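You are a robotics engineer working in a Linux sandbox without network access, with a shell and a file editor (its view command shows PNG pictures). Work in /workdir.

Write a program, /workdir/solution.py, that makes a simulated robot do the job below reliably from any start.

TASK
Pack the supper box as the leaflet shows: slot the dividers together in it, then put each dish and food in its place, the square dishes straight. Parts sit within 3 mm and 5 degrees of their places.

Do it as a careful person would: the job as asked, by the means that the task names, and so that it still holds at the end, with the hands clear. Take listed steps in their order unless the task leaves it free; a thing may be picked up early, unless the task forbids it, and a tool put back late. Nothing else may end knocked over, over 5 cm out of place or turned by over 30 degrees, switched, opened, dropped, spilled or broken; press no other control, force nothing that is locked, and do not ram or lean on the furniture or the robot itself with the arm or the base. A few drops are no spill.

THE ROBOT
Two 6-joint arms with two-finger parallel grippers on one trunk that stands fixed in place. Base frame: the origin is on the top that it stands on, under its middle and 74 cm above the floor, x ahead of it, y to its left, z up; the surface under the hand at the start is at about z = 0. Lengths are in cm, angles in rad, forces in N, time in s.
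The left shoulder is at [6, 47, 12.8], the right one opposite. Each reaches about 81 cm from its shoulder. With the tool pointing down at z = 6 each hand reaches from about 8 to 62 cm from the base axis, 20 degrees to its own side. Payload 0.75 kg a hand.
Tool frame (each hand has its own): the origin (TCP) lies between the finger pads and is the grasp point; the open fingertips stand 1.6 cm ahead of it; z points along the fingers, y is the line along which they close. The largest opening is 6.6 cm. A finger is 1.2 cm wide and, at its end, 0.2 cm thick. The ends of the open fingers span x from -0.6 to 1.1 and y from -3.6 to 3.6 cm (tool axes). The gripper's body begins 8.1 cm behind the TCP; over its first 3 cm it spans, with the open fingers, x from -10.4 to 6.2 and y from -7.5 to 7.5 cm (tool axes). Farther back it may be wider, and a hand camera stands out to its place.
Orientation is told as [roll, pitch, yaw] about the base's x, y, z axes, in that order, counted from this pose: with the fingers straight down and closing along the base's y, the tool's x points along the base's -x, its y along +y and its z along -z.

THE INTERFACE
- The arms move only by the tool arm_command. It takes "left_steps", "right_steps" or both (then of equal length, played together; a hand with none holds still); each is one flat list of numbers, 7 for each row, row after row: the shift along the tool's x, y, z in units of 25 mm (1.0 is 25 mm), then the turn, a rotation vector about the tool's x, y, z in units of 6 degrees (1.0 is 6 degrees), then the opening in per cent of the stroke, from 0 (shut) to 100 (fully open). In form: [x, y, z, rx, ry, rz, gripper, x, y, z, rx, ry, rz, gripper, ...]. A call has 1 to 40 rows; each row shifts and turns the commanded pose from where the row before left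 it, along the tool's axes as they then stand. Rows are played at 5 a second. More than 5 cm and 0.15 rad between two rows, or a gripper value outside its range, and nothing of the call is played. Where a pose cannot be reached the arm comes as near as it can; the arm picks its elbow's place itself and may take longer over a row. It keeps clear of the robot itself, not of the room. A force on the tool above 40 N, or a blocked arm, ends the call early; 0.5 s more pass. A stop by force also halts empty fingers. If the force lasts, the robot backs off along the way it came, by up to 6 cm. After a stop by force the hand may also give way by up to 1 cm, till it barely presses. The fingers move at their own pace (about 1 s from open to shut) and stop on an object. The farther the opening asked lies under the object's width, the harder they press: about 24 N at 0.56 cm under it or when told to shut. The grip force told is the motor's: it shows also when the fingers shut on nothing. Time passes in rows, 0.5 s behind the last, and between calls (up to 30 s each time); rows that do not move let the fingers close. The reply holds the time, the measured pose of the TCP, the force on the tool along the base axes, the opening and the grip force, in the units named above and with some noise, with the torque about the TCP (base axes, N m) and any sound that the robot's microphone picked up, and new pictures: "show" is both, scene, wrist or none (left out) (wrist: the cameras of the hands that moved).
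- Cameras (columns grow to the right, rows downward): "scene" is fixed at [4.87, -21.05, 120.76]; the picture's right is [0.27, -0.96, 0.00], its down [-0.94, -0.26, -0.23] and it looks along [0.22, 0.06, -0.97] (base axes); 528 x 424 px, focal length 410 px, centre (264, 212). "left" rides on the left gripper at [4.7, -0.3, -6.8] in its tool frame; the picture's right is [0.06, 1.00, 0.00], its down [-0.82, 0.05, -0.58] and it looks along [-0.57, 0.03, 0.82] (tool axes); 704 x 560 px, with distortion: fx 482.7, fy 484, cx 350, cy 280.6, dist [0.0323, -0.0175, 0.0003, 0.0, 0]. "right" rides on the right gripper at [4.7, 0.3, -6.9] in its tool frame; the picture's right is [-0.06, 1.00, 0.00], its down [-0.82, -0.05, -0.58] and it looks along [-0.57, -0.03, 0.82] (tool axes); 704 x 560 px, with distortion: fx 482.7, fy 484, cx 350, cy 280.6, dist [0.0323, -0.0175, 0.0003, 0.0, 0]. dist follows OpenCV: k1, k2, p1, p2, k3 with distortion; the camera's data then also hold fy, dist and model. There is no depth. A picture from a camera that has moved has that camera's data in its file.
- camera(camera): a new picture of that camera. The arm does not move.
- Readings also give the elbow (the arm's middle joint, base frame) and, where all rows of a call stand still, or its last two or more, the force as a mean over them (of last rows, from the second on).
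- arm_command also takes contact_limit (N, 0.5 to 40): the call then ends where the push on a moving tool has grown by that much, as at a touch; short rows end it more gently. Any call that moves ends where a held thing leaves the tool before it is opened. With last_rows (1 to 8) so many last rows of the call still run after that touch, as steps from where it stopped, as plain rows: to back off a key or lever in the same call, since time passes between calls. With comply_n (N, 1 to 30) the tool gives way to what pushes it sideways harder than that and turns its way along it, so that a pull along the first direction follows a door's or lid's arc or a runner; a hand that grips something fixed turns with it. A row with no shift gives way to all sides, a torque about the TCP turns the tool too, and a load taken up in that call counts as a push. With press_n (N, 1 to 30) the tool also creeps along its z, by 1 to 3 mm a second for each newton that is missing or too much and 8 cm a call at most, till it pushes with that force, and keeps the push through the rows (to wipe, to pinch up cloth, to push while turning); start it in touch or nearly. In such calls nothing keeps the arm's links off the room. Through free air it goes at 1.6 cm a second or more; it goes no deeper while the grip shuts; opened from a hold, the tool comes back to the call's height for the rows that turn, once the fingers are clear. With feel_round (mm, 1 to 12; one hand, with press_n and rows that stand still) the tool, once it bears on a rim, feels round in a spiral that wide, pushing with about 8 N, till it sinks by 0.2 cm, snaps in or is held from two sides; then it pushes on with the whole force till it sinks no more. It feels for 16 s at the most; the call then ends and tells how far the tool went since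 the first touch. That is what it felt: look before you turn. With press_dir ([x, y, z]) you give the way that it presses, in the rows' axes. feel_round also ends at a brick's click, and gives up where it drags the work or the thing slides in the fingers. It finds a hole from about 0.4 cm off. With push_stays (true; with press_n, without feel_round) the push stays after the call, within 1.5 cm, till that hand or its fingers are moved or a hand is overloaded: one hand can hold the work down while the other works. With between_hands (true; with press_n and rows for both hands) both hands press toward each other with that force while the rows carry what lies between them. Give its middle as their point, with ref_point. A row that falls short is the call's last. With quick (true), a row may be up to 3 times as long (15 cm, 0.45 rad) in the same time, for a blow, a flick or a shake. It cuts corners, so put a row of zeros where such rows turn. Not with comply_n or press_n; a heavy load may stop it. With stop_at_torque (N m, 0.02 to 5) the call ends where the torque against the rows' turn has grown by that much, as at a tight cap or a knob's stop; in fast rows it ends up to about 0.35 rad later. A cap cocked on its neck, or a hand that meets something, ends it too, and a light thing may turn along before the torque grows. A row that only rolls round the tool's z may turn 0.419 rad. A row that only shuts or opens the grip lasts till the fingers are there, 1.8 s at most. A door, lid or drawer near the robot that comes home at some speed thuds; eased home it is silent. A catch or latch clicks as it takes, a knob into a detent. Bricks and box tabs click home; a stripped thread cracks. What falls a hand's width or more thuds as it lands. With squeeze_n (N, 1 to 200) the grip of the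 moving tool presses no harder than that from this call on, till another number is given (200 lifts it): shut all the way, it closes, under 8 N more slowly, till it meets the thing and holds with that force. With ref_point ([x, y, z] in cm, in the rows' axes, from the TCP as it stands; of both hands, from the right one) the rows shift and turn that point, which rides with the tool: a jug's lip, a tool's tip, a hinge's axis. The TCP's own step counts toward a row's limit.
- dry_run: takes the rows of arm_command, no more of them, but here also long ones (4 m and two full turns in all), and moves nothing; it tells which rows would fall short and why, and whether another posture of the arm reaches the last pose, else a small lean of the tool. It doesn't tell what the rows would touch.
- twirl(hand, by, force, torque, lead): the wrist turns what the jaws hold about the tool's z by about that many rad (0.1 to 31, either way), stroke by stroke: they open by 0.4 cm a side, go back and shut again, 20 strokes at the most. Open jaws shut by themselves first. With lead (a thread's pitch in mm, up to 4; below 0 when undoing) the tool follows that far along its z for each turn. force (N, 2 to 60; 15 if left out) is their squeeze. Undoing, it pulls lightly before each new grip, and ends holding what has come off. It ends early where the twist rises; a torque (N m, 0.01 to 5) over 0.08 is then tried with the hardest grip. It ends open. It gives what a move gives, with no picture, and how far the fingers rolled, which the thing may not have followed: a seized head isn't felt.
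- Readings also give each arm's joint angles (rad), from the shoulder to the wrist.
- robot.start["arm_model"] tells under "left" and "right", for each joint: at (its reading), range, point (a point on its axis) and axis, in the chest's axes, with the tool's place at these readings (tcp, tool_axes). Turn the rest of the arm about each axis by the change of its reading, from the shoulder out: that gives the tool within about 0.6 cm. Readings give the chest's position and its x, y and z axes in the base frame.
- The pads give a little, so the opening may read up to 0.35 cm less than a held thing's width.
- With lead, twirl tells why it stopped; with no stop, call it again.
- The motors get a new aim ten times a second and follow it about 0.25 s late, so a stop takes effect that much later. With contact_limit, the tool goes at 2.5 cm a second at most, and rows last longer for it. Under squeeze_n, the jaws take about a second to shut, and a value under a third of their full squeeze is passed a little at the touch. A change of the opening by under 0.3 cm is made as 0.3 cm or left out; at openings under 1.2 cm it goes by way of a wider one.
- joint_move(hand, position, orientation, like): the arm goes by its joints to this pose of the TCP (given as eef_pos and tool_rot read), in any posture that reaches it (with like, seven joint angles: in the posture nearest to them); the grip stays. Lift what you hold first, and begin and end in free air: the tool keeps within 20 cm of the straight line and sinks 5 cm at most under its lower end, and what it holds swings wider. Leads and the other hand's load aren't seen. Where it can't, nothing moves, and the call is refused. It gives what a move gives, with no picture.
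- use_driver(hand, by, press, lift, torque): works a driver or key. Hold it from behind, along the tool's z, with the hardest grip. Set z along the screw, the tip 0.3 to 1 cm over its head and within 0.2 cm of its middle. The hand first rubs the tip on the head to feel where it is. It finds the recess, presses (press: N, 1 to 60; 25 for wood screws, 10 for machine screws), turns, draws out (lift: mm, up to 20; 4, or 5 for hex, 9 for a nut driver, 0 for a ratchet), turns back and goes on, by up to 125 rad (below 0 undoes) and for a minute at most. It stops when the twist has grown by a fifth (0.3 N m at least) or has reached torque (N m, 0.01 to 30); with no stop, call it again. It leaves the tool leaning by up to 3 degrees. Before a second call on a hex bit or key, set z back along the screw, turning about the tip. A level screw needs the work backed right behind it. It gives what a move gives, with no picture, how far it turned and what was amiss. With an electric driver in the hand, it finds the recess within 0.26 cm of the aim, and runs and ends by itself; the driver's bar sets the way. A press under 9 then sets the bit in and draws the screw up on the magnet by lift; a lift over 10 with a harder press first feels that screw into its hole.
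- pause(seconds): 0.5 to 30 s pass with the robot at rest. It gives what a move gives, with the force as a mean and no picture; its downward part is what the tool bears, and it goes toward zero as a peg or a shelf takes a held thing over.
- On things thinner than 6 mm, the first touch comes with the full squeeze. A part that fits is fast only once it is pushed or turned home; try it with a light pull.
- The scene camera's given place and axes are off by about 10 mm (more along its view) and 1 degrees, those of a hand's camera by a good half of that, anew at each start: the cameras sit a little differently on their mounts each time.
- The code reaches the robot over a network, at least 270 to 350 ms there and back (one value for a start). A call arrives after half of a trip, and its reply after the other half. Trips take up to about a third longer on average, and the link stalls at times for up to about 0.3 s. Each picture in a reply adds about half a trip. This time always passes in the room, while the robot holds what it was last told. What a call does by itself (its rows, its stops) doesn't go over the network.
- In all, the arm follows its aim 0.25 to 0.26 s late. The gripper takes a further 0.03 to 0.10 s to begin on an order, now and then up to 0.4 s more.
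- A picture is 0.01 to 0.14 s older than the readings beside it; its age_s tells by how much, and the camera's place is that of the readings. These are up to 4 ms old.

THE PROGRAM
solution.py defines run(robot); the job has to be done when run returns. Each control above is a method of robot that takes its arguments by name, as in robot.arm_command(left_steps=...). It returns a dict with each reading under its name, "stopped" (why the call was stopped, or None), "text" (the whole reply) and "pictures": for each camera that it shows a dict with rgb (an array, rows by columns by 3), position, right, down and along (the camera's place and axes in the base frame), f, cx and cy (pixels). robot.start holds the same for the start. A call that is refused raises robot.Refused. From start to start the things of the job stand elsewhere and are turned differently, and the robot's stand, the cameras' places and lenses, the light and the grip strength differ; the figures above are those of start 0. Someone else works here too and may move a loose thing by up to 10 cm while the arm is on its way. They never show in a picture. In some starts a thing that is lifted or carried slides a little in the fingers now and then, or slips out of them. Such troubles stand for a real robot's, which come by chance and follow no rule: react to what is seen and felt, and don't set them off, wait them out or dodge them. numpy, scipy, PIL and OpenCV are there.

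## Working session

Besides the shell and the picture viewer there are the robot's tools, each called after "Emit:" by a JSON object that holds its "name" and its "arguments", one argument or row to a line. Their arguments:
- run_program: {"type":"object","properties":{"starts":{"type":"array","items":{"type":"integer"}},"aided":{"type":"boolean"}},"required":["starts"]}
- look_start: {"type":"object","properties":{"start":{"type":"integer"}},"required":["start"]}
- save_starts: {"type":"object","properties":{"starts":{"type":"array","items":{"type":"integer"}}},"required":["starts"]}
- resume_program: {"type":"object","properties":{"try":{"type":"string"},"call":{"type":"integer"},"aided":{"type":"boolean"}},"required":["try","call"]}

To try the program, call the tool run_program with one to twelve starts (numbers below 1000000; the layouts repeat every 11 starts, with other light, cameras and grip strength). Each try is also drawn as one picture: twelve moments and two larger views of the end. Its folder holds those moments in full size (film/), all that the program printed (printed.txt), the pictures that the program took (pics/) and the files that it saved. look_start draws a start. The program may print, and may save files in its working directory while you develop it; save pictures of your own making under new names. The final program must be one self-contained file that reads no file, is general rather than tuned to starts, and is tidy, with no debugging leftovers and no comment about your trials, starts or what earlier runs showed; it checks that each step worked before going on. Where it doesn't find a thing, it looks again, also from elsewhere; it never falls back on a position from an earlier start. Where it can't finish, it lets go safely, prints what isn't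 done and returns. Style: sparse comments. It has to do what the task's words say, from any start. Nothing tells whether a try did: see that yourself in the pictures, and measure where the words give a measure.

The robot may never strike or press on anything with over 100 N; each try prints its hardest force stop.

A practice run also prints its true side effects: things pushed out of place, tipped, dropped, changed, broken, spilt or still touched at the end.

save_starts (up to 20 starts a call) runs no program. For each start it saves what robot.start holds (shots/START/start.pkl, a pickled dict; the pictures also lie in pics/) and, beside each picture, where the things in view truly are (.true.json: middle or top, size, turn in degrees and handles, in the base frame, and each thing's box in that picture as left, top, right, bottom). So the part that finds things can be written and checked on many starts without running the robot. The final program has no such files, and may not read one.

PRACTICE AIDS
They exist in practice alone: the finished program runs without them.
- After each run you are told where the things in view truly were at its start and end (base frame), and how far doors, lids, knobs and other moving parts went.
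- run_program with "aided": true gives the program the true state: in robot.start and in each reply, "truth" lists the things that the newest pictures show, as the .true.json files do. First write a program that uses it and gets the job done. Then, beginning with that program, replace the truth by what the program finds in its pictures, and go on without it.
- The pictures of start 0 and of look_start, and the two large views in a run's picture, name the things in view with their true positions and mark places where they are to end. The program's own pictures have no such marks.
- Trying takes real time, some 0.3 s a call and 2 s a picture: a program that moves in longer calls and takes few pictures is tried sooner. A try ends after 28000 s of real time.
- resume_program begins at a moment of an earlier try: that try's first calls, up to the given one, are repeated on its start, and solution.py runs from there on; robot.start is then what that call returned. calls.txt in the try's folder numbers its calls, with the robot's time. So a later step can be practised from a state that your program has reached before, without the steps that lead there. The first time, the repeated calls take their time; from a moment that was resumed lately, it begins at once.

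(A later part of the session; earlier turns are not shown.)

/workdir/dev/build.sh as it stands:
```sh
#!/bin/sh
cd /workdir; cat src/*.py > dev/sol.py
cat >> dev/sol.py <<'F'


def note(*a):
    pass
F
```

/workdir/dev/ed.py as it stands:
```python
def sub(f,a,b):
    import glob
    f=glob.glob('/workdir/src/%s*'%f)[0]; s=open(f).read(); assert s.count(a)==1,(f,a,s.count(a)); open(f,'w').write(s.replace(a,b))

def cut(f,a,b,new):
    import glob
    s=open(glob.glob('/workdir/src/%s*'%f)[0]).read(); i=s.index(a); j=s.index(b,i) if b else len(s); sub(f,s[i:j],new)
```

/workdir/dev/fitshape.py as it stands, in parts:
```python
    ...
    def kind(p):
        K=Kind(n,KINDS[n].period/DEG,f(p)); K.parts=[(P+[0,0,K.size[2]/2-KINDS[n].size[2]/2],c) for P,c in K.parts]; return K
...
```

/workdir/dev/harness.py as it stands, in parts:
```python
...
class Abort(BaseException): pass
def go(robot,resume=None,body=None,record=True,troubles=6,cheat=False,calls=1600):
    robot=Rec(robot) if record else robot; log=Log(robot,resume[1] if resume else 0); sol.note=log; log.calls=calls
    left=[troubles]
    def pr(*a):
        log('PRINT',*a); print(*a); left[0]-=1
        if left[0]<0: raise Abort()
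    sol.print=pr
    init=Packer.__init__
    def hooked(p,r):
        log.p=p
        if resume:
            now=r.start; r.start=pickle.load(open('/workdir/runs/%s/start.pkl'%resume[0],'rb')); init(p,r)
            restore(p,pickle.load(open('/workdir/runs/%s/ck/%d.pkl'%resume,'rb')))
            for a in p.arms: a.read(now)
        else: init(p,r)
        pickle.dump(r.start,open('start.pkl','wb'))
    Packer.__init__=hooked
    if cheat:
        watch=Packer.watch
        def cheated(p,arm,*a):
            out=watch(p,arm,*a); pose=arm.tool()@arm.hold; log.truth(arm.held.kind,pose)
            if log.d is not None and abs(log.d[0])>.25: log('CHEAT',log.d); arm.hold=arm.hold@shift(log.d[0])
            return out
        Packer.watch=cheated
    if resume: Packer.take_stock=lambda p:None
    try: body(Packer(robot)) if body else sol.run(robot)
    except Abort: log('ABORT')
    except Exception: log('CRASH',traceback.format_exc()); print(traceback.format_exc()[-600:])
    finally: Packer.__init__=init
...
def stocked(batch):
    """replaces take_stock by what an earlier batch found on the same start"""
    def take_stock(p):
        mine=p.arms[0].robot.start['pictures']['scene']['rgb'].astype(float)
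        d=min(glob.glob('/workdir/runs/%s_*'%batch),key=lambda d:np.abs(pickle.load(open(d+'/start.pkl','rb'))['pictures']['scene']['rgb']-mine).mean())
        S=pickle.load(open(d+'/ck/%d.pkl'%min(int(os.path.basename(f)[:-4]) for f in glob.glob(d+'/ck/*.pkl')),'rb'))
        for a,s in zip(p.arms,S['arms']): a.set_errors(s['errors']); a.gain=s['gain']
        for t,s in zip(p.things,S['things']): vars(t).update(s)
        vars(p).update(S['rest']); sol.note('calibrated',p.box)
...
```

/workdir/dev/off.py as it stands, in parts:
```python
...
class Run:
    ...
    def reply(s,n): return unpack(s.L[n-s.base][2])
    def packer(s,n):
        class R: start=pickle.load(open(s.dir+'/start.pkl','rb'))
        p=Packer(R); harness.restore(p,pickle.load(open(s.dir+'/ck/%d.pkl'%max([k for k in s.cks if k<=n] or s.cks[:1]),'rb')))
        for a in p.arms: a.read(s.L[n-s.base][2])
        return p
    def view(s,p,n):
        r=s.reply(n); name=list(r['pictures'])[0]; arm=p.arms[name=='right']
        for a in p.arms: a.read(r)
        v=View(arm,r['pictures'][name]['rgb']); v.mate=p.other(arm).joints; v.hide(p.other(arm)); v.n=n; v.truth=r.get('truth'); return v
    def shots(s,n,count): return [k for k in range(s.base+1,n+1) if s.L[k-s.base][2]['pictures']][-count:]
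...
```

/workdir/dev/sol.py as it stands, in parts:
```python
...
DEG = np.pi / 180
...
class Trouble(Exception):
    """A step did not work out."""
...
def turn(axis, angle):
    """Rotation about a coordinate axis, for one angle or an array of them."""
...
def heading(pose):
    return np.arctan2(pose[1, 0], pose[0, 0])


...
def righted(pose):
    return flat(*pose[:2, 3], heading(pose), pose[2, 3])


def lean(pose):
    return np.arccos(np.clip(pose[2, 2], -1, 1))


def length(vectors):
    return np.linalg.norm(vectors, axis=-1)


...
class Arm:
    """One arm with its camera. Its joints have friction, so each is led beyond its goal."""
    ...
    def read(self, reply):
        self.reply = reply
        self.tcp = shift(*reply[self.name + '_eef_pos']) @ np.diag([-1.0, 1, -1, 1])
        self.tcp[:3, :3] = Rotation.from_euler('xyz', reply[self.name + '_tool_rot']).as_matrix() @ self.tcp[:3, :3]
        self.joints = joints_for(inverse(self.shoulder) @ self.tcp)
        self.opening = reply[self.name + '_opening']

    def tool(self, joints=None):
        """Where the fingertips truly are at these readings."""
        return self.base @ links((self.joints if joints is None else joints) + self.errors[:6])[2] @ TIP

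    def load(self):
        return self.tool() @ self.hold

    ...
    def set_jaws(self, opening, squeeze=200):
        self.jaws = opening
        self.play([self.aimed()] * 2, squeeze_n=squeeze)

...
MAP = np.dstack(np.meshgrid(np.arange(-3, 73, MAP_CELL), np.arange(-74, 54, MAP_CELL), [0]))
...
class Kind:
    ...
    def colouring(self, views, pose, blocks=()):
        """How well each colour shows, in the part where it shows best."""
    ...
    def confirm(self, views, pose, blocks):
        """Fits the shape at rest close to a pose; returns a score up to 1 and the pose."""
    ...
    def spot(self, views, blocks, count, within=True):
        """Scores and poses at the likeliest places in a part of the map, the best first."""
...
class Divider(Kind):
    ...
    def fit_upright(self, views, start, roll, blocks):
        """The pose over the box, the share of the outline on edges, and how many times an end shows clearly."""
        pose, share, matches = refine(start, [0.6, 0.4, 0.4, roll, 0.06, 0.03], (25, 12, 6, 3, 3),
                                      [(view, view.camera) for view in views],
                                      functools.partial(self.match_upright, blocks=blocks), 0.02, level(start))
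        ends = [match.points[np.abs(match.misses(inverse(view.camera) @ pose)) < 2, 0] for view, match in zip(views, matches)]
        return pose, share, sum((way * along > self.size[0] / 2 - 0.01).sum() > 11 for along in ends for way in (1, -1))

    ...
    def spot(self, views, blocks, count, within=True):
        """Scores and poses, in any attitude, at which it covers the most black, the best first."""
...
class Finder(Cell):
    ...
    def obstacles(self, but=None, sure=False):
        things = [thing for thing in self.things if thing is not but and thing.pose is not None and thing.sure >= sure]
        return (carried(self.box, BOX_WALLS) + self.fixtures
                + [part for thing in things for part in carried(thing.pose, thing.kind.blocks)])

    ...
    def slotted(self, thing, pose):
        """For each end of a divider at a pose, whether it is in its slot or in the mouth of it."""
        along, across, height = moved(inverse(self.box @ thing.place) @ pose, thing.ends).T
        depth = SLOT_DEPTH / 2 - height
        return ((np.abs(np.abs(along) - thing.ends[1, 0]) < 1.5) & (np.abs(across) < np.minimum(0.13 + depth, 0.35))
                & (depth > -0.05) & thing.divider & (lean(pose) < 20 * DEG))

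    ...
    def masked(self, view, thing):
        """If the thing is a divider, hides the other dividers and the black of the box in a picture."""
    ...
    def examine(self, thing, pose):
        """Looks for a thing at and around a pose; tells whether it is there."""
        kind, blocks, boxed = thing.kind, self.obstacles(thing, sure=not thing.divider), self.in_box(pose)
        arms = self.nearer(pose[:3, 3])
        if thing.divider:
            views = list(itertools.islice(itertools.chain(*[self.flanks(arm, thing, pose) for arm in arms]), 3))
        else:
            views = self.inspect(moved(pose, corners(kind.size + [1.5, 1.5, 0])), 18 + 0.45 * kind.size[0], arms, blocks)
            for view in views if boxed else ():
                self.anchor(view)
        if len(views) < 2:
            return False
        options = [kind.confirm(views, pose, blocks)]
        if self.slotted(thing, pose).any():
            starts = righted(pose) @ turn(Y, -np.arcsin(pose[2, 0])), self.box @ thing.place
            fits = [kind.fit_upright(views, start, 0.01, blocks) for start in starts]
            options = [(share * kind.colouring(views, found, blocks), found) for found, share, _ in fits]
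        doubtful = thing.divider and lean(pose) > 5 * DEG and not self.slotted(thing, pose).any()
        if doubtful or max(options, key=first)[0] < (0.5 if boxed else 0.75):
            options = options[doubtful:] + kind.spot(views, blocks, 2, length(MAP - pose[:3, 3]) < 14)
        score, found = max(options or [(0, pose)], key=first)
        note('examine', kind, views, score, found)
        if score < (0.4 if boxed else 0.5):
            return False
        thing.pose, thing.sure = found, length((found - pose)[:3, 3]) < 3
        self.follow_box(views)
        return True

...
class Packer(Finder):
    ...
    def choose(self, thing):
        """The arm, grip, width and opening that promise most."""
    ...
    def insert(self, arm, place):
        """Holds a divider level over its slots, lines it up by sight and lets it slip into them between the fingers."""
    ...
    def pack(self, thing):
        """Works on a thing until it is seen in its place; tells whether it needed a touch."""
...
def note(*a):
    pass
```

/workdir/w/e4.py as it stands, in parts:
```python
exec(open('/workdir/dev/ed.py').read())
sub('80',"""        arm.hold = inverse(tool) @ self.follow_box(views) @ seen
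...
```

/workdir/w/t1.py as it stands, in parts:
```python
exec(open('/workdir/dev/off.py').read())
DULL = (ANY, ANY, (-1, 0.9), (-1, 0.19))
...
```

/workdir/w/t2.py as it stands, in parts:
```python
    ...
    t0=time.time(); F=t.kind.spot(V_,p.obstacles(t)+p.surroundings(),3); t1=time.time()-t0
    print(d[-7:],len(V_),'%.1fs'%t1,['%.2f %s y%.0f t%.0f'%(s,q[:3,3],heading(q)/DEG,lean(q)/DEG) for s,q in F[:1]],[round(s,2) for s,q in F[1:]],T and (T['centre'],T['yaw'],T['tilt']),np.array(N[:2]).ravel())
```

Emit:
{"name": "run_program", "arguments": {
  "starts": [66,67,68,69,70,71,72,73,74,75,76],
  "aided": true
}}

```text
start 66: the program ran to its end; ended at 537 s after 235 calls; force stops 0; side effects: none; picture: runs/051_start66/film.png
truly, at the start (base frame, cm): lacquer supper box middle [37.7, -15.2, 2.2], turned -67.0 degrees; long divider middle [43.4, 18.2, 2.4], turned -99.0 degrees; short divider middle [34.5, 19.6, 2.4], turned -99.0 degrees; short divider middle [38.9, 18.9, 2.4], turned -99.0 degrees; little blue bowl middle [11.2, 3.5, 1.3], turned -157.0 degrees; square white dish middle [3.3, 16.6, 0.9], turned 41.0 degrees; square green dish middle [17.5, 17.6, 0.9], turned -172.0 degrees; simmered radish round middle [49.9, -35.9, 1.6], turned -104.0 degrees; grilled salmon piece middle [47.9, -42.1, 1.2], turned 10.0 degrees; rolled omelette slice middle [29.3, -63.6, 1.2], turned 0.0 degrees; moulded rice cake middle [20.5, -58.0, 1.9], turned 84.0 degrees; lidded soy pot middle [35.1, -45.0, 3.7], turned 158.0 degrees; pink bean sweet middle [42.5, -61.2, 1.6], turned -164.0 degrees; pickled plums jar middle [68.9, 44.0, 4.3], turned -78.0 degrees; divider rack middle [38.9, 18.9, 0.8], turned -99.0 degrees; rice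 seasoning jar middle [67.7, 35.0, 4.8], turned -96.0 degrees
truly, at the end (base frame, cm): lacquer supper box middle [37.6, -15.1, 2.2], turned -67.0 degrees; long divider middle [37.6, -15.1, 2.4], turned -67.0 degrees; short divider middle [34.6, 19.6, 2.4], turned -99.0 degrees; short divider middle [39.4, -19.3, 2.4], turned 23.0 degrees; little blue bowl middle [11.2, 3.5, 1.3], turned -157.0 degrees; square white dish middle [3.3, 16.6, 0.9], turned 41.0 degrees; square green dish middle [17.5, 17.6, 0.9], turned -172.0 degrees; simmered radish round middle [49.9, -35.9, 1.6], turned -104.0 degrees; grilled salmon piece middle [47.9, -42.1, 1.2], turned 10.0 degrees; rolled omelette slice middle [29.3, -63.6, 1.2], turned 0.0 degrees; moulded rice cake middle [20.5, -58.0, 1.9], turned 84.0 degrees; lidded soy pot middle [35.1, -45.0, 3.7], turned 158.0 degrees; pink bean sweet middle [42.5, -61.2, 1.6], turned -164.0 degrees; food board middle [32.4, -46.0, 0.6], turned -90.0 degrees; divider rack middle [39.1, 18.9, 0.8], turned -99.0 degrees; leaflet middle [65.6, -13.1, 13.3], turned -90.0 degrees
Packing the short divider: dropped.

start 67: the program ran to its end; ended at 73 s after 27 calls; force stops 0; side effects: none; picture: runs/051_start67/film.png
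truly, at the start (base frame, cm): lacquer supper box middle [41.9, 1.3, 2.2], turned 91.0 degrees; long divider middle [49.5, 31.8, 2.4], turned -110.0 degrees; short divider middle [41.0, 34.9, 2.4], turned -110.0 degrees; short divider middle [45.3, 33.3, 2.4], turned -110.0 degrees; little blue bowl middle [24.4, 20.2, 1.3], turned 7.0 degrees; square white dish middle [11.6, 18.5, 0.9], turned 17.0 degrees; square green dish middle [19.0, 37.7, 0.9], turned -124.0 degrees; simmered radish round middle [41.7, -46.1, 1.6], turned 33.0 degrees; grilled salmon piece middle [26.3, -26.1, 1.2], turned 135.0 degrees; rolled omelette slice middle [49.4, -29.5, 1.2], turned -7.0 degrees; moulded rice cake middle [25.2, -42.6, 1.9], turned -141.0 degrees; lidded soy pot middle [33.3, -21.4, 3.7], turned 54.0 degrees; pink bean sweet middle [24.8, -34.1, 1.6], turned 8.0 degrees; food board middle [37.4, -31.0, 0.6], turned -90.0 degrees; divider rack middle [45.3, 33.3, 0.8], turned -110.0 degrees; leaflet middle [67.0, 5.3, 13.3], turned -91.0 degrees
truly, at the end (base frame, cm): lacquer supper box middle [41.9, 1.3, 2.2], turned 91.0 degrees; long divider middle [47.6, 19.7, 4.0], turned -104.0 degrees; short divider middle [40.9, 34.9, 2.4], turned -110.0 degrees; short divider middle [45.1, 33.4, 2.4], turned -110.0 degrees; little blue bowl middle [24.4, 20.2, 1.3], turned 7.0 degrees; square white dish middle [11.6, 18.5, 0.9], turned 17.0 degrees; square green dish middle [19.0, 37.7, 0.9], turned -124.0 degrees; simmered radish round middle [41.7, -46.1, 1.6], turned 33.0 degrees; grilled salmon piece middle [26.3, -26.1, 1.2], turned 135.0 degrees; rolled omelette slice middle [49.4, -29.5, 1.2], turned -7.0 degrees; moulded rice cake middle [25.2, -42.6, 1.9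], turned -141.0 degrees; lidded soy pot middle [33.3, -21.4, 3.7], turned 54.0 degrees; pink bean sweet middle [24.8, -34.1, 1.6], turned 8.0 degrees; leaflet middle [67.0, 5.3, 13.3], turned -91.0 degrees; divider rack middle [45.1, 33.4, 0.8], turned -110.0 degrees; food board middle [37.4, -31.0, 0.6], turned -90.0 degrees
Packing the long divider: dropped.
^^^^
  File "solution.py", line 6, in body
    for t in p.things[:which+1]: p.pack(t)
                                 ~~~~~~^^^
  File "/workdir/dev/sol.py", line 1848, in pack
    self.locate(thing)
    ~~~~~~~~~~~^^^^^^^
  File "/workdir/dev/sol.py", line 1490, in locate
    if self.examine(thing, pose):
       ~~~~~~~~~~~~^^^^^^^^^^^^^
  File "/workdir/dev/sol.py", line 1464, in examine
    options = options[doubtful:] + kind.spot(views, blocks, 2, length(MAP - pose[:3, 3]) < 14)
              ~~~~~~~^^^^^^^^^^^
TypeError: slice indices must be integers or None or have an __index__ method

start 68: the program ran to its end; ended at 65 s after 25 calls; force stops 0; side effects: none; picture: runs/051_start68/film.png
truly, at the start (base frame, cm): lacquer supper box middle [26.3, -14.7, 2.2], turned 177.0 degrees; long divider middle [47.5, 14.8, 2.4], turned -109.0 degrees; short divider middle [39.0, 17.7, 2.4], turned -109.0 degrees; short divider middle [43.3, 16.2, 2.4], turned -109.0 degrees; little blue bowl middle [12.7, 27.1, 1.3], turned -144.0 degrees; square white dish middle [28.1, 7.2, 0.9], turned 108.0 degrees; square green dish middle [12.4, 6.3, 0.9], turned 88.0 degrees; simmered radish round middle [20.9, -49.3, 1.6], turned -160.0 degrees; grilled salmon piece middle [49.4, -37.3, 1.2], turned 175.0 degrees; rolled omelette slice middle [45.2, -27.6, 1.2], turned -174.0 degrees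; moulded rice cake middle [44.9, -55.5, 1.9], turned -159.0 degrees; lidded soy pot middle [25.7, -60.6, 1.9], turned 0.0 degrees; pink bean sweet middle [15.8, -36.0, 1.6], turned -152.0 degrees; food board middle [33.2, -44.8, 0.6], turned -91.0 degrees; pickled plums jar middle [68.9, 44.0, 4.3], turned -78.0 degrees; rice seasoning jar middle [67.7, 35.0, 4.8], turned -96.0 degrees
truly, at the end (base frame, cm): lacquer supper box middle [26.3, -14.7, 2.2], turned 177.0 degrees; long divider middle [28.4, 15.1, 0.3], turned -49.0 degrees; short divider middle [39.0, 17.7, 2.4], turned -109.0 degrees; short divider middle [43.3, 16.2, 2.4], turned -109.0 degrees; little blue bowl middle [12.7, 27.1, 1.3], turned -144.0 degrees; square white dish middle [28.1, 7.2, 0.9], turned 108.0 degrees; square green dish middle [12.4, 6.3, 0.9], turned 88.0 degrees; simmered radish round middle [20.9, -49.3, 1.6], turned -160.0 degrees; grilled salmon piece middle [49.4, -37.3, 1.2], turned 175.0 degrees; rolled omelette slice middle [45.2, -27.6, 1.2], turned -174.0 degrees; moulded rice cake middle [44.9, -55.5, 1.9], turned -159.0 degrees; lidded soy pot middle [25.7, -60.6, 1.9], turned 0.0 degrees; pink bean sweet middle [15.8, -36.0, 1.6], turned -152.0 degrees; divider rack middle [43.3, 16.2, 0.8], turned -109.0 degrees; food board middle [33.2, -44.8, 0.6], turned -91.0 degrees; rice seasoning jar middle [67.7, 35.0, 4.8], turned -96.0 degrees
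Packing the long divider: dropped.
^^^^
  File "solution.py", line 6, in body
    for t in p.things[:which+1]: p.pack(t)
                                 ~~~~~~^^^
  File "/workdir/dev/sol.py", line 1848, in pack
    self.locate(thing)
    ~~~~~~~~~~~^^^^^^^
  File "/workdir/dev/sol.py", line 1490, in locate
    if self.examine(thing, pose):
       ~~~~~~~~~~~~^^^^^^^^^^^^^
  File "/workdir/dev/sol.py", line 1464, in examine
    options = options[doubtful:] + kind.spot(views, blocks, 2, length(MAP - pose[:3, 3]) < 14)
              ~~~~~~~^^^^^^^^^^^
TypeError: slice indices must be integers or None or have an __index__ method

start 69: the program ran to its end; ended at 924 s after 383 calls; force stops 0; side effects: none; picture: runs/051_start69/film.png
truly, at the start (base frame, cm): lacquer supper box middle [26.9, -14.2, 2.2], turned 161.0 degrees; long divider middle [52.1, 16.0, 2.4], turned -96.0 degrees; short divider middle [43.2, 17.0, 2.4], turned -96.0 degrees; short divider middle [47.6, 16.5, 2.4], turned -96.0 degrees; little blue bowl middle [50.7, -5.7, 1.3], turned -124.0 degrees; square white dish middle [14.9, 10.7, 0.9], turned 180.0 degrees; square green dish middle [21.4, 32.7, 0.9], turned -134.0 degrees; simmered radish round middle [58.8, -54.8, 1.7], turned -72.0 degrees; grilled salmon piece middle [36.2, -46.2, 2.4], turned -37.0 degrees; rolled omelette slice middle [47.4, -63.1, 1.2], turned 33.0 degrees; moulded rice cake middle [24.6, -35.6, 1.9], turned 7.0 degrees; lidded soy pot middle [52.6, -33.9, 1.9], turned -73.0 degrees; pink bean sweet middle [48.5, -50.8, 2.8], turned 169.0 degrees; food board middle [43.5, -49.1, 0.6], turned -71.0 degrees; divider rack middle [47.6, 16.5, 0.8], turned -96.0 degrees; pickled plums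 jar middle [73.9, 44.0, 4.3], turned -78.0 degrees
truly, at the end (base frame, cm): lacquer supper box middle [26.9, -14.1, 2.2], turned 161.0 degrees; long divider middle [26.8, -14.1, 2.5], turned -19.0 degrees; short divider middle [43.3, 16.9, 2.4], turned -96.0 degrees; short divider middle [31.2, -15.6, 2.4], turned -109.0 degrees; little blue bowl middle [50.7, -5.7, 1.3], turned -124.0 degrees; square white dish middle [14.9, 10.7, 0.9], turned 180.0 degrees; square green dish middle [21.4, 32.7, 0.9], turned -134.0 degrees; simmered radish round middle [58.8, -54.8, 1.7], turned -72.0 degrees; rolled omelette slice middle [47.4, -63.1, 1.2], turned 33.0 degrees; moulded rice cake middle [24.6, -35.6, 1.9], turned 7.0 degrees; lidded soy pot middle [52.6, -33.9, 1.9], turned -73.0 degrees; pink bean sweet middle [48.5, -50.8, 2.8], turned 169.0 degrees; food board middle [43.5, -49.1, 0.6], turned -71.0 degrees; leaflet middle [69.0, -4.5, 13.3], turned -95.0 degrees; divider rack middle [47.8, 16.5, 0.8], turned -96.0 degrees
Packing the short divider: dropped.

start 70: the program ran to its end; ended at 255 s after 102 calls; force stops 0; side effects: none; picture: runs/051_start70/film.png
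truly, at the start (base frame, cm): lacquer supper box middle [27.1, -10.3, 2.2], turned 160.0 degrees; long divider middle [47.2, 20.6, 2.4], turned -92.0 degrees; short divider middle [38.2, 21.0, 2.4], turned -92.0 degrees; short divider middle [42.7, 20.8, 2.4], turned -92.0 degrees; little blue bowl middle [25.8, 11.0, 1.3], turned 110.0 degrees; square white dish middle [31.2, 27.2, 0.9], turned 177.0 degrees; square green dish middle [14.3, 31.2, 0.9], turned 169.0 degrees; simmered radish round middle [16.0, -37.5, 1.6], turned -15.0 degrees; grilled salmon piece middle [36.8, -41.4, 2.4], turned -146.0 degrees; rolled omelette slice middle [35.3, -58.1, 1.2], turned -173.0 degrees; moulded rice cake middle [42.7, -50.0, 2.6], turned -168.0 degrees; lidded soy pot middle [44.9, -36.1, 2.5], turned 78.0 degrees; pink bean sweet middle [18.4, -29.4, 1.6], turned 50.0 degrees; food board middle [32.4, -41.0, 0.6], turned -90.0 degrees; divider rack middle [42.7, 20.8, 0.8], turned -92.0 degrees; leaflet middle [60.7, -11.7, 13.3], turned -86.0 degrees
truly, at the end (base frame, cm): lacquer supper box middle [27.0, -10.2, 2.2], turned 160.0 degrees; long divider middle [27.0, -10.2, 2.4], turned -20.0 degrees; short divider middle [38.2, 21.0, 2.4], turned -92.0 degrees; short divider middle [42.7, 20.8, 2.4], turned -92.0 degrees; little blue bowl middle [25.8, 11.0, 1.3], turned 110.0 degrees; square white dish middle [31.2, 27.2, 0.9], turned 177.0 degrees; square green dish middle [14.3, 31.2, 0.9], turned 169.0 degrees; simmered radish round middle [16.0, -37.5, 1.6], turned -15.0 degrees; grilled salmon piece middle [36.8, -41.4, 2.4], turned -146.0 degrees; rolled omelette slice middle [35.3, -58.1, 1.2], turned -173.0 degrees; moulded rice cake middle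 [42.7, -50.0, 2.6], turned -168.0 degrees; lidded soy pot middle [44.9, -36.1, 2.5], turned 78.0 degrees; pink bean sweet middle [18.4, -29.4, 1.6], turned 50.0 degrees; divider rack middle [42.7, 20.8, 0.8], turned -92.0 degrees; leaflet middle [60.7, -11.7, 13.3], turned -86.0 degrees; food board middle [32.4, -41.0, 0.6], turned -90.0 degrees
Packing the long divider: dropped.

start 71: the program ran to its end; ended at 290 s after 109 calls; force stops 0; side effects: none; picture: runs/051_start71/film.png
truly, at the start (base frame, cm): lacquer supper box middle [30.0, -14.3, 2.2], turned -84.0 degrees; long divider middle [37.5, 15.8, 2.4], turned -107.0 degrees; short divider middle [28.9, 18.4, 2.4], turned -107.0 degrees; short divider middle [33.2, 17.1, 2.4], turned -107.0 degrees; little blue bowl middle [8.8, 6.1, 1.3], turned -67.0 degrees; square white dish middle [55.8, 8.6, 0.9], turned 78.0 degrees; square green dish middle [16.2, 19.7, 0.9], turned 14.0 degrees; simmered radish round middle [29.7, -62.3, 1.6], turned -46.0 degrees; grilled salmon piece middle [46.3, -20.6, 1.2], turned -51.0 degrees; rolled omelette slice middle [18.2, -33.1, 1.2], turned 30.0 degrees; moulded rice cake middle [45.9, -27.7, 1.9], turned 77.0 degrees; lidded soy pot middle [45.3, -36.4, 2.5], turned 134.0 degrees; pink bean sweet middle [18.7, -41.4, 1.6], turned -163.0 degrees; food board middle [32.4, -46.0, 0.6], turned -90.0 degrees; divider rack middle [33.2, 17.1, 0.8], turned -107.0 degrees; leaflet middle [63.4, -20.8, 13.3], turned -95.0 degrees
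truly, at the end (base frame, cm): lacquer supper box middle [29.8, -13.9, 2.2], turned -84.0 degrees; long divider middle [29.9, -13.9, 2.4], turned -84.0 degrees; short divider middle [28.7, 18.5, 2.4], turned -107.0 degrees; short divider middle [28.1, -4.9, 4.3], turned -146.0 degrees; little blue bowl middle [8.8, 6.1, 1.3], turned -67.0 degrees; square white dish middle [55.8, 8.6, 0.9], turned 78.0 degrees; square green dish middle [16.2, 19.7, 0.9], turned 14.0 degrees; simmered radish round middle [29.7, -62.3, 1.6], turned -46.0 degrees; grilled salmon piece middle [46.3, -20.6, 1.2], turned -51.0 degrees; rolled omelette slice middle [18.2, -33.1, 1.2], turned 30.0 degrees; moulded rice cake middle [45.9, -27.7, 1.9], turned 77.0 degrees; lidded soy pot middle [45.3, -36.4, 2.5], turned 134.0 degrees; pink bean sweet middle [18.7, -41.4, 1.6], turned -163.0 degrees; divider rack middle [33.0, 17.2, 0.8], turned -107.0 degrees; leaflet middle [63.4, -20.8, 13.3], turned -95.0 degrees
Packing the short divider: dropped.
^^^^
  File "solution.py", line 6, in body
    for t in p.things[:which+1]: p.pack(t)
                                 ~~~~~~^^^
  File "/workdir/dev/sol.py", line 1848, in pack
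    self.locate(thing)
    ~~~~~~~~~~~^^^^^^^
  File "/workdir/dev/sol.py", line 1490, in locate
    if self.examine(thing, pose):
       ~~~~~~~~~~~~^^^^^^^^^^^^^
  File "/workdir/dev/sol.py", line 1464, in examine
    options = options[doubtful:] + kind.spot(views, blocks, 2, length(MAP - pose[:3, 3]) < 14)
              ~~~~~~~^^^^^^^^^^^
TypeError: slice indices must be integers or None or have an __index__ method

start 72: the program ran to its end; ended at 66 s after 25 calls; force stops 0; side effects: none; picture: runs/051_start72/film.png
truly, at the start (base frame, cm): lacquer supper box middle [35.4, -6.4, 2.2], turned -82.0 degrees; long divider middle [52.1, 21.4, 2.4], turned -80.0 degrees; short divider middle [43.3, 19.9, 2.4], turned -80.0 degrees; short divider middle [47.7, 20.6, 2.4], turned -80.0 degrees; little blue bowl middle [44.4, 36.0, 1.3], turned 21.0 degrees; square white dish middle [19.6, 14.8, 0.9], turned -82.0 degrees; square green dish middle [19.6, 33.4, 0.9], turned 29.0 degrees; simmered radish round middle [40.1, -56.7, 1.6], turned 143.0 degrees; grilled salmon piece middle [55.6, -14.4, 1.2], turned -62.0 degrees; rolled omelette slice middle [42.9, -30.6, 2.4], turned 16.0 degrees; moulded rice cake middle [21.5, -28.3, 1.9], turned 13.0 degrees; lidded soy pot middle [24.8, -51.3, 2.5], turned 36.0 degrees; pink bean sweet middle [50.0, -28.9, 1.6], turned 44.0 degrees; divider rack middle [47.7, 20.6, 0.8], turned -80.0 degrees; food board middle [37.4, -41.0, 0.6], turned -90.0 degrees; leaflet middle [70.2, -14.3, 13.3], turned -89.0 degrees
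truly, at the end (base frame, cm): lacquer supper box middle [35.4, -6.4, 2.2], turned -82.0 degrees; long divider middle [48.4, 7.7, 1.6], turned -79.0 degrees; short divider middle [43.3, 19.8, 2.4], turned -80.0 degrees; short divider middle [47.9, 20.7, 2.4], turned -80.0 degrees; little blue bowl middle [44.4, 36.0, 1.3], turned 21.0 degrees; square white dish middle [19.6, 14.8, 0.9], turned -82.0 degrees; square green dish middle [19.6, 33.4, 0.9], turned 29.0 degrees; simmered radish round middle [40.1, -56.7, 1.6], turned 143.0 degrees; grilled salmon piece middle [55.6, -14.4, 1.2], turned -62.0 degrees; rolled omelette slice middle [42.9, -30.6, 2.4], turned 16.0 degrees; moulded rice cake middle [21.5, -28.3, 1.9], turned 13.0 degrees; pink bean sweet middle [50.0, -28.9, 1.6], turned 44.0 degrees; divider rack middle [47.7, 20.6, 0.8], turned -80.0 degrees; food board middle [37.4, -41.0, 0.6], turned -90.0 degrees; leaflet middle [70.2, -14.3, 13.3], turned -89.0 degrees; rice seasoning jar middle [72.7, 40.0, 4.8], turned -96.0 degrees
Packing the long divider: dropped.
^^^^
  File "solution.py", line 6, in body
    for t in p.things[:which+1]: p.pack(t)
                                 ~~~~~~^^^
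  File "/workdir/dev/sol.py", line 1848, in pack
    self.locate(thing)
    ~~~~~~~~~~~^^^^^^^
  File "/workdir/dev/sol.py", line 1490, in locate
    if self.examine(thing, pose):
       ~~~~~~~~~~~~^^^^^^^^^^^^^
  File "/workdir/dev/sol.py", line 1464, in examine
    options = options[doubtful:] + kind.spot(views, blocks, 2, length(MAP - pose[:3, 3]) < 14)
              ~~~~~~~^^^^^^^^^^^
TypeError: slice indices must be integers or None or have an __index__ method

start 73: the program ran to its end; ended at 471 s after 189 calls; force stops 0; side effects: none; picture: runs/051_start73/film.png
truly, at the start (base frame, cm): lacquer supper box middle [27.9, -10.2, 2.2], turned 74.0 degrees; long divider middle [50.3, 25.3, 2.4], turned -87.0 degrees; short divider middle [41.3, 24.8, 2.4], turned -87.0 degrees; short divider middle [45.8, 25.0, 2.4], turned -87.0 degrees; little blue bowl middle [50.1, -12.8, 1.3], turned -24.0 degrees; square white dish middle [67.9, 17.5, 0.9], turned 19.0 degrees; square green dish middle [14.1, 22.5, 0.9], turned 81.0 degrees; simmered radish round middle [26.1, -32.9, 1.6], turned -70.0 degrees; grilled salmon piece middle [54.5, -28.5, 1.2], turned 172.0 degrees; rolled omelette slice middle [33.8, -52.1, 2.4], turned 4.0 degrees; moulded rice cake middle [25.0, -51.9, 1.9], turned 127.0 degrees; lidded soy pot middle [51.4, -45.7, 2.5], turned -42.0 degrees; pink bean sweet middle [49.1, -36.5, 1.6], turned 12.0 degrees; food board middle [37.4, -41.0, 0.6], turned -90.0 degrees; divider rack middle [45.8, 25.0, 0.8], turned -87.0 degrees; leaflet middle [68.1, -11.1, 13.3], turned -89.0 degrees
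truly, at the end (base frame, cm): lacquer supper box middle [27.9, -10.1, 2.2], turned 74.0 degrees; long divider middle [27.9, -10.1, 2.4], turned -106.0 degrees; short divider middle [41.4, 24.8, 2.4], turned -87.0 degrees; short divider middle [26.7, -14.5, 2.4], turned -16.0 degrees; little blue bowl middle [50.1, -12.8, 1.3], turned -24.0 degrees; square white dish middle [67.9, 17.5, 0.9], turned 19.0 degrees; square green dish middle [14.1, 22.5, 0.9], turned 81.0 degrees; simmered radish round middle [26.1, -32.9, 1.6], turned -70.0 degrees; grilled salmon piece middle [54.5, -28.5, 1.2], turned 172.0 degrees; rolled omelette slice middle [33.8, -52.1, 2.4], turned 4.0 degrees; moulded rice cake middle [25.0, -51.9, 1.9], turned 127.0 degrees; lidded soy pot middle [51.4, -45.7, 2.5], turned -42.0 degrees; pink bean sweet middle [49.1, -36.5, 1.6], turned 12.0 degrees; food board middle [37.4, -41.0, 0.6], turned -90.0 degrees; divider rack middle [45.9, 25.0, 0.8], turned -87.0 degrees; leaflet middle [68.1, -11.1, 13.3], turned -89.0 degrees
Packing the short divider: dropped.

start 74: the program ran to its end; ended at 69 s after 27 calls; force stops 0; side effects: none; picture: runs/051_start74/film.png
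truly, at the start (base frame, cm): lacquer supper box middle [23.1, 7.2, 2.2], turned -7.0 degrees; long divider middle [51.1, 29.6, 2.4], turned -89.0 degrees; short divider middle [42.1, 29.5, 2.4], turned -89.0 degrees; short divider middle [46.6, 29.6, 2.4], turned -89.0 degrees; little blue bowl middle [30.1, 25.1, 1.3], turned 2.0 degrees; square white dish middle [15.8, 30.5, 0.9], turned -146.0 degrees; square green dish middle [23.5, 40.2, 0.9], turned -71.0 degrees; simmered radish round middle [45.3, -29.5, 1.6], turned 108.0 degrees; grilled salmon piece middle [49.0, -6.1, 1.2], turned -166.0 degrees; rolled omelette slice middle [20.4, -15.7, 1.2], turned -51.0 degrees; moulded rice cake middle [39.8, -17.9, 3.1], turned 25.0 degrees; lidded soy pot middle [38.7, -28.6, 3.7], turned 100.0 degrees; pink bean sweet middle [20.0, -36.3, 1.6], turned -29.0 degrees; divider rack middle [46.6, 29.6, 0.8], turned -89.0 degrees; food board middle [32.4, -26.0, 0.6], turned -90.0 degrees; leaflet middle [66.0, 7.0, 13.3], turned -90.0 degrees
truly, at the end (base frame, cm): lacquer supper box middle [23.1, 7.2, 2.2], turned -7.0 degrees; long divider middle [42.5, 15.4, 4.6], turned -136.0 degrees; short divider middle [42.1, 29.5, 2.4], turned -89.0 degrees; short divider middle [46.8, 29.6, 2.4], turned -89.0 degrees; little blue bowl middle [30.1, 25.1, 1.3], turned 2.0 degrees; square white dish middle [15.8, 30.5, 0.9], turned -146.0 degrees; square green dish middle [23.5, 40.2, 0.9], turned -71.0 degrees; simmered radish round middle [45.3, -29.5, 1.6], turned 108.0 degrees; grilled salmon piece middle [49.0, -6.1, 1.2], turned -166.0 degrees; rolled omelette slice middle [20.4, -15.7, 1.2], turned -51.0 degrees; moulded rice cake middle [39.8, -17.9,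 3.1], turned 25.0 degrees; lidded soy pot middle [38.7, -28.6, 3.7], turned 100.0 degrees; pink bean sweet middle [20.0, -36.3, 1.6], turned -29.0 degrees; food board middle [32.4, -26.0, 0.6], turned -90.0 degrees; leaflet middle [66.0, 7.0, 13.3], turned -90.0 degrees; divider rack middle [46.6, 29.6, 0.8], turned -89.0 degrees
Packing the long divider: dropped.
^^^^
  File "solution.py", line 6, in body
    for t in p.things[:which+1]: p.pack(t)
                                 ~~~~~~^^^
  File "/workdir/dev/sol.py", line 1848, in pack
    self.locate(thing)
    ~~~~~~~~~~~^^^^^^^
  File "/workdir/dev/sol.py", line 1490, in locate
    if self.examine(thing, pose):
       ~~~~~~~~~~~~^^^^^^^^^^^^^
  File "/workdir/dev/sol.py", line 1464, in examine
    options = options[doubtful:] + kind.spot(views, blocks, 2, length(MAP - pose[:3, 3]) < 14)
              ~~~~~~~^^^^^^^^^^^
TypeError: slice indices must be integers or None or have an __index__ method

start 75: the program ran to its end; ended at 259 s after 106 calls; force stops 0; side effects: none; picture: runs/051_start75/film.png
truly, at the start (base frame, cm): lacquer supper box middle [38.1, 1.9, 2.2], turned -177.0 degrees; long divider middle [53.2, 34.9, 2.4], turned -86.0 degrees; short divider middle [44.3, 34.4, 2.4], turned -86.0 degrees; short divider middle [48.7, 34.6, 2.4], turned -86.0 degrees; little blue bowl middle [28.6, 18.2, 1.3], turned -42.0 degrees; square white dish middle [22.9, 30.3, 0.9], turned -29.0 degrees; square green dish middle [25.0, 46.6, 0.9], turned -127.0 degrees; simmered radish round middle [23.9, -37.1, 1.6], turned -108.0 degrees; grilled salmon piece middle [49.9, -16.1, 1.2], turned -88.0 degrees; rolled omelette slice middle [33.9, -19.6, 2.1], turned 43.0 degrees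; moulded rice cake middle [42.9, -25.1, 3.1], turned 123.0 degrees; lidded soy pot middle [52.4, -29.3, 2.5], turned -108.0 degrees; pink bean sweet middle [31.3, -45.0, 2.8], turned -31.0 degrees; food board middle [37.4, -33.1, 0.6], turned -91.0 degrees; divider rack middle [48.7, 34.6, 0.8], turned -86.0 degrees; leaflet middle [68.2, 0.2, 13.3], turned -94.0 degrees
truly, at the end (base frame, cm): lacquer supper box middle [38.1, 1.9, 2.2], turned -177.0 degrees; long divider middle [38.0, 1.9, 2.4], turned 3.0 degrees; short divider middle [44.3, 34.4, 2.4], turned -87.0 degrees; short divider middle [48.8, 34.6, 2.4], turned -87.0 degrees; little blue bowl middle [28.6, 18.2, 1.3], turned -42.0 degrees; square white dish middle [22.9, 30.3, 0.9], turned -29.0 degrees; square green dish middle [25.0, 46.6, 0.9], turned -127.0 degrees; simmered radish round middle [23.9, -37.1, 1.6], turned -108.0 degrees; grilled salmon piece middle [49.9, -16.1, 1.2], turned -88.0 degrees; rolled omelette slice middle [33.9, -19.6, 2.1], turned 43.0 degrees; moulded rice cake middle [42.9, -25.1, 3.1], turned 123.0 degrees; lidded soy pot middle [52.4, -29.3, 2.5], turned -108.0 degrees; pink bean sweet middle [31.3, -45.0, 2.8], turned -31.0 degrees; food board middle [37.4, -33.1, 0.6], turned -91.0 degrees; leaflet middle [68.2, 0.2, 13.3], turned -94.0 degrees
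Packing the long divider: dropped.

start 76: the program ran to its end; ended at 77 s after 29 calls; force stops 0; side effects: none; picture: runs/051_start76/film.png
truly, at the start (base frame, cm): lacquer supper box middle [31.5, -14.6, 2.2], turned -32.0 degrees; long divider middle [43.3, 16.6, 2.4], turned -105.0 degrees; short divider middle [34.6, 18.9, 2.4], turned -105.0 degrees; short divider middle [38.9, 17.7, 2.4], turned -105.0 degrees; little blue bowl middle [20.8, 6.9, 1.3], turned 92.0 degrees; square white dish middle [14.1, 25.8, 0.9], turned 133.0 degrees; square green dish middle [61.6, 13.2, 0.9], turned 110.0 degrees; simmered radish round middle [53.8, -39.3, 1.6], turned 3.0 degrees; grilled salmon piece middle [53.1, -19.1, 1.2], turned 175.0 degrees; rolled omelette slice middle [24.3, -34.1, 1.2], turned 177.0 degrees; moulded rice cake middle [29.8, -49.8, 3.1], turned -72.0 degrees; lidded soy pot middle [37.6, -45.6, 3.7], turned -126.0 degrees; pink bean sweet middle [23.8, -41.0, 1.6], turned -24.0 degrees; food board middle [38.0, -47.0, 0.6], turned -90.0 degrees; divider rack middle [38.9, 17.7, 0.8], turned -105.0 degrees; leaflet middle [67.9, -17.7, 13.3], turned -87.0 degrees
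truly, at the end (base frame, cm): lacquer supper box middle [31.5, -14.6, 2.2], turned -32.0 degrees; long divider middle [37.6, 1.4, 0.3], turned -12.0 degrees; short divider middle [34.6, 18.9, 2.4], turned -105.0 degrees; short divider middle [38.9, 17.7, 2.4], turned -105.0 degrees; little blue bowl middle [20.8, 6.9, 1.3], turned 92.0 degrees; square green dish middle [61.6, 13.2, 0.9], turned 110.0 degrees; simmered radish round middle [53.8, -39.3, 1.6], turned 3.0 degrees; grilled salmon piece middle [53.1, -19.1, 1.2], turned 175.0 degrees; rolled omelette slice middle [24.3, -34.1, 1.2], turned 177.0 degrees; moulded rice cake middle [29.8, -49.8, 3.1], turned -72.0 degrees; lidded soy pot middle [37.6, -45.6, 3.7], turned -126.0 degrees; pink bean sweet middle [23.8, -41.0, 1.6], turned -24.0 degrees; divider rack middle [38.9, 17.7, 0.8], turned -105.0 degrees
Packing the long divider: dropped.
^^^^
  File "solution.py", line 6, in body
    for t in p.things[:which+1]: p.pack(t)
                                 ~~~~~~^^^
  File "/workdir/dev/sol.py", line 1848, in pack
    self.locate(thing)
    ~~~~~~~~~~~^^^^^^^
  File "/workdir/dev/sol.py", line 1490, in locate
    if self.examine(thing, pose):
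       ~~~~~~~~~~~~^^^^^^^^^^^^^
  File "/workdir/dev/sol.py", line 1464, in examine
    options = options[doubtful:] + kind.spot(views, blocks, 2, length(MAP - pose[:3, 3]) < 14)
              ~~~~~~~^^^^^^^^^^^
TypeError: slice indices must be integers or None or have an __index__ method
```

```bash
cd /workdir; cat > w/e5.py <<'E'
exec(open('/workdir/dev/ed.py').read())
cut('70',"        options = [kind.confirm(views, pose, blocks)]\n","        note('examine'","""        if self.slotted(thing, pose).any():
            starts = righted(pose) @ turn(Y, -np.arcsin(pose[2, 0])), self.box @ thing.place
            fits = [kind.fit_upright(views, start, 0.01, blocks) for start in starts]
            options = [(share * kind.colouring(views, found, blocks), found) for found, share, _ in fits]
        else:
            options = [(0, pose) if thing.divider and lean(pose) > 5 * DEG else kind.confirm(views, pose, blocks)]
        if max(options, key=first)[0] < (0.5 if boxed and options[1:] or boxed > thing.divider else 0.75):
            options += kind.spot(views, blocks, 2, length(MAP - pose[:3, 3]) < 14)
        score, found = max(options, key=first)
""")
sub('70',"(0.5 if boxed and options[1:] or boxed > thing.divider else 0.75)","(0.5 if boxed else 0.75)")
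s=open('/workdir/dev/harness.py').read()
s+='''def drops(plan):
    """dev only: plan maps a thing's number to [long moves before the fall, part of that move]"""
    follow=Arm.follow
    def hooked(arm,path,pace=3.5,learn=0.0):
        p=sol.note.p; k=p.things.index(arm.held) if arm.held else None
        if k in plan and length((arm.tool(path[-1])-arm.tool())[:3,3])>4:
            plan[k][0]-=1
            if plan[k][0]<0:
                P=np.vstack([arm.joints,*path]); s=np.r_[0,np.cumsum(length(np.diff(P,axis=0)))]; t=plan.pop(k)[1]*s[-1]
                follow(arm,[*P[1:][s[1:]<t],np.array([np.interp(t,s,c) for c in P.T])],pace); sol.note('DROP',p.things[k],arm.load())
                jaws=arm.jaws; arm.set_jaws(min(arm.width+2,6.6)); arm.jaws=jaws; raise Trouble('dropped')
        follow(arm,path,pace,learn)
    Arm.follow=hooked
'''
s=s.replace("log('PRINT',*a); print(*a); left[0]-=1","log('PRINT',*a); left[0]-='dropped' not in a[0]").replace("print(traceback.format_exc()[-600:])","print('CRASH')")
open('/workdir/dev/harness.py','w').write(s)
E
python3 w/e5.py; sh dev/build.sh; cat > solution.py <<'E'
import sys; sys.path.insert(0,'/workdir/dev'); import harness, numpy as np
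def run(robot):
    rng=np.random.default_rng(int(robot.start['pictures']['scene']['rgb'].sum())+2)
    def body(p):
        p.take_stock()
        for t in p.things[:3]: p.pack(t)
    harness.drops({k:[1,rng.uniform(.1,1)] for k in range(3)})
    harness.stocked('050'); harness.go(robot,body=body,troubles=7,calls=900)
E
cat > w/t4.py <<'E'
exec(open('/workdir/dev/off.py').read())
# replay examine offline on recorded views, to catch crashes
for s in (67,68,71,72,74,76):
    R=Run('051_start%d'%s); n=len(R.L)-1; p=R.packer(n); t=[t for t in p.things if not t.done][0]
    V_=[R.view(p,k) for k in R.shots(n,3)]
    p.flanks=lambda arm,thing,pose:(p.masked(v,thing) for v in V_)
    pose=t.kind.spot([p.masked(v,t) for v in V_],p.obstacles(t),1)[0][1]
    ok=p.examine(t,pose); T=[(x['centre'],x['yaw'],x['tilt']) for x in R.reply(n)['truth'] if x['name']==t.kind.name]
    print(s,ok,t.pose[:3,3],'y%.0f t%.0f'%(heading(t.pose)/DEG,lean(t.pose)/DEG),T)
    try: a,g,w,o=p.choose(t); print('   ',a.name,g[:3,3],w,o)
    except Trouble as e: print(e)
E
python3 w/t4.py
```

```text
67 True [48.16 19.95  3.97] y76 t92 [([47.6, 19.7, 4.0], -104.0, 92)]
    left [ 5.9   0.11 -0.  ] 3.6 4.9
68 True [28.51 15.56  0.31] y131 t90 [([28.4, 15.1, 0.3], -49.0, 90)]
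    left [ 6.03 -0.1   0.  ] 3.6 5.6
71 True [28.05 -4.76  4.26] y34 t80 [([28.7, 18.5, 2.4], -107.0, 0), ([28.1, -4.9, 4.3], -146.0, 100)]
    left [ 5.9  -0.11 -0.  ] 3.6 5.6
72 True [47.95  7.85  1.65] y-79 t54 [([48.4, 7.7, 1.6], -79.0, 55)]
    right [-0.04  0.14 -0.  ] 3.6 4.0
74 True [42.77 15.36  4.65] y44 t92 [([42.5, 15.4, 4.6], -136.0, 91)]
    right [-5.9  -0.11 -0.  ] 3.6 5.6
76 True [37.96  1.26  0.33] y-12 t89 [([37.6, 1.4, 0.3], -12.0, 90)]
    left [-6.03  0.1   0.  ] 3.6 4.7
```

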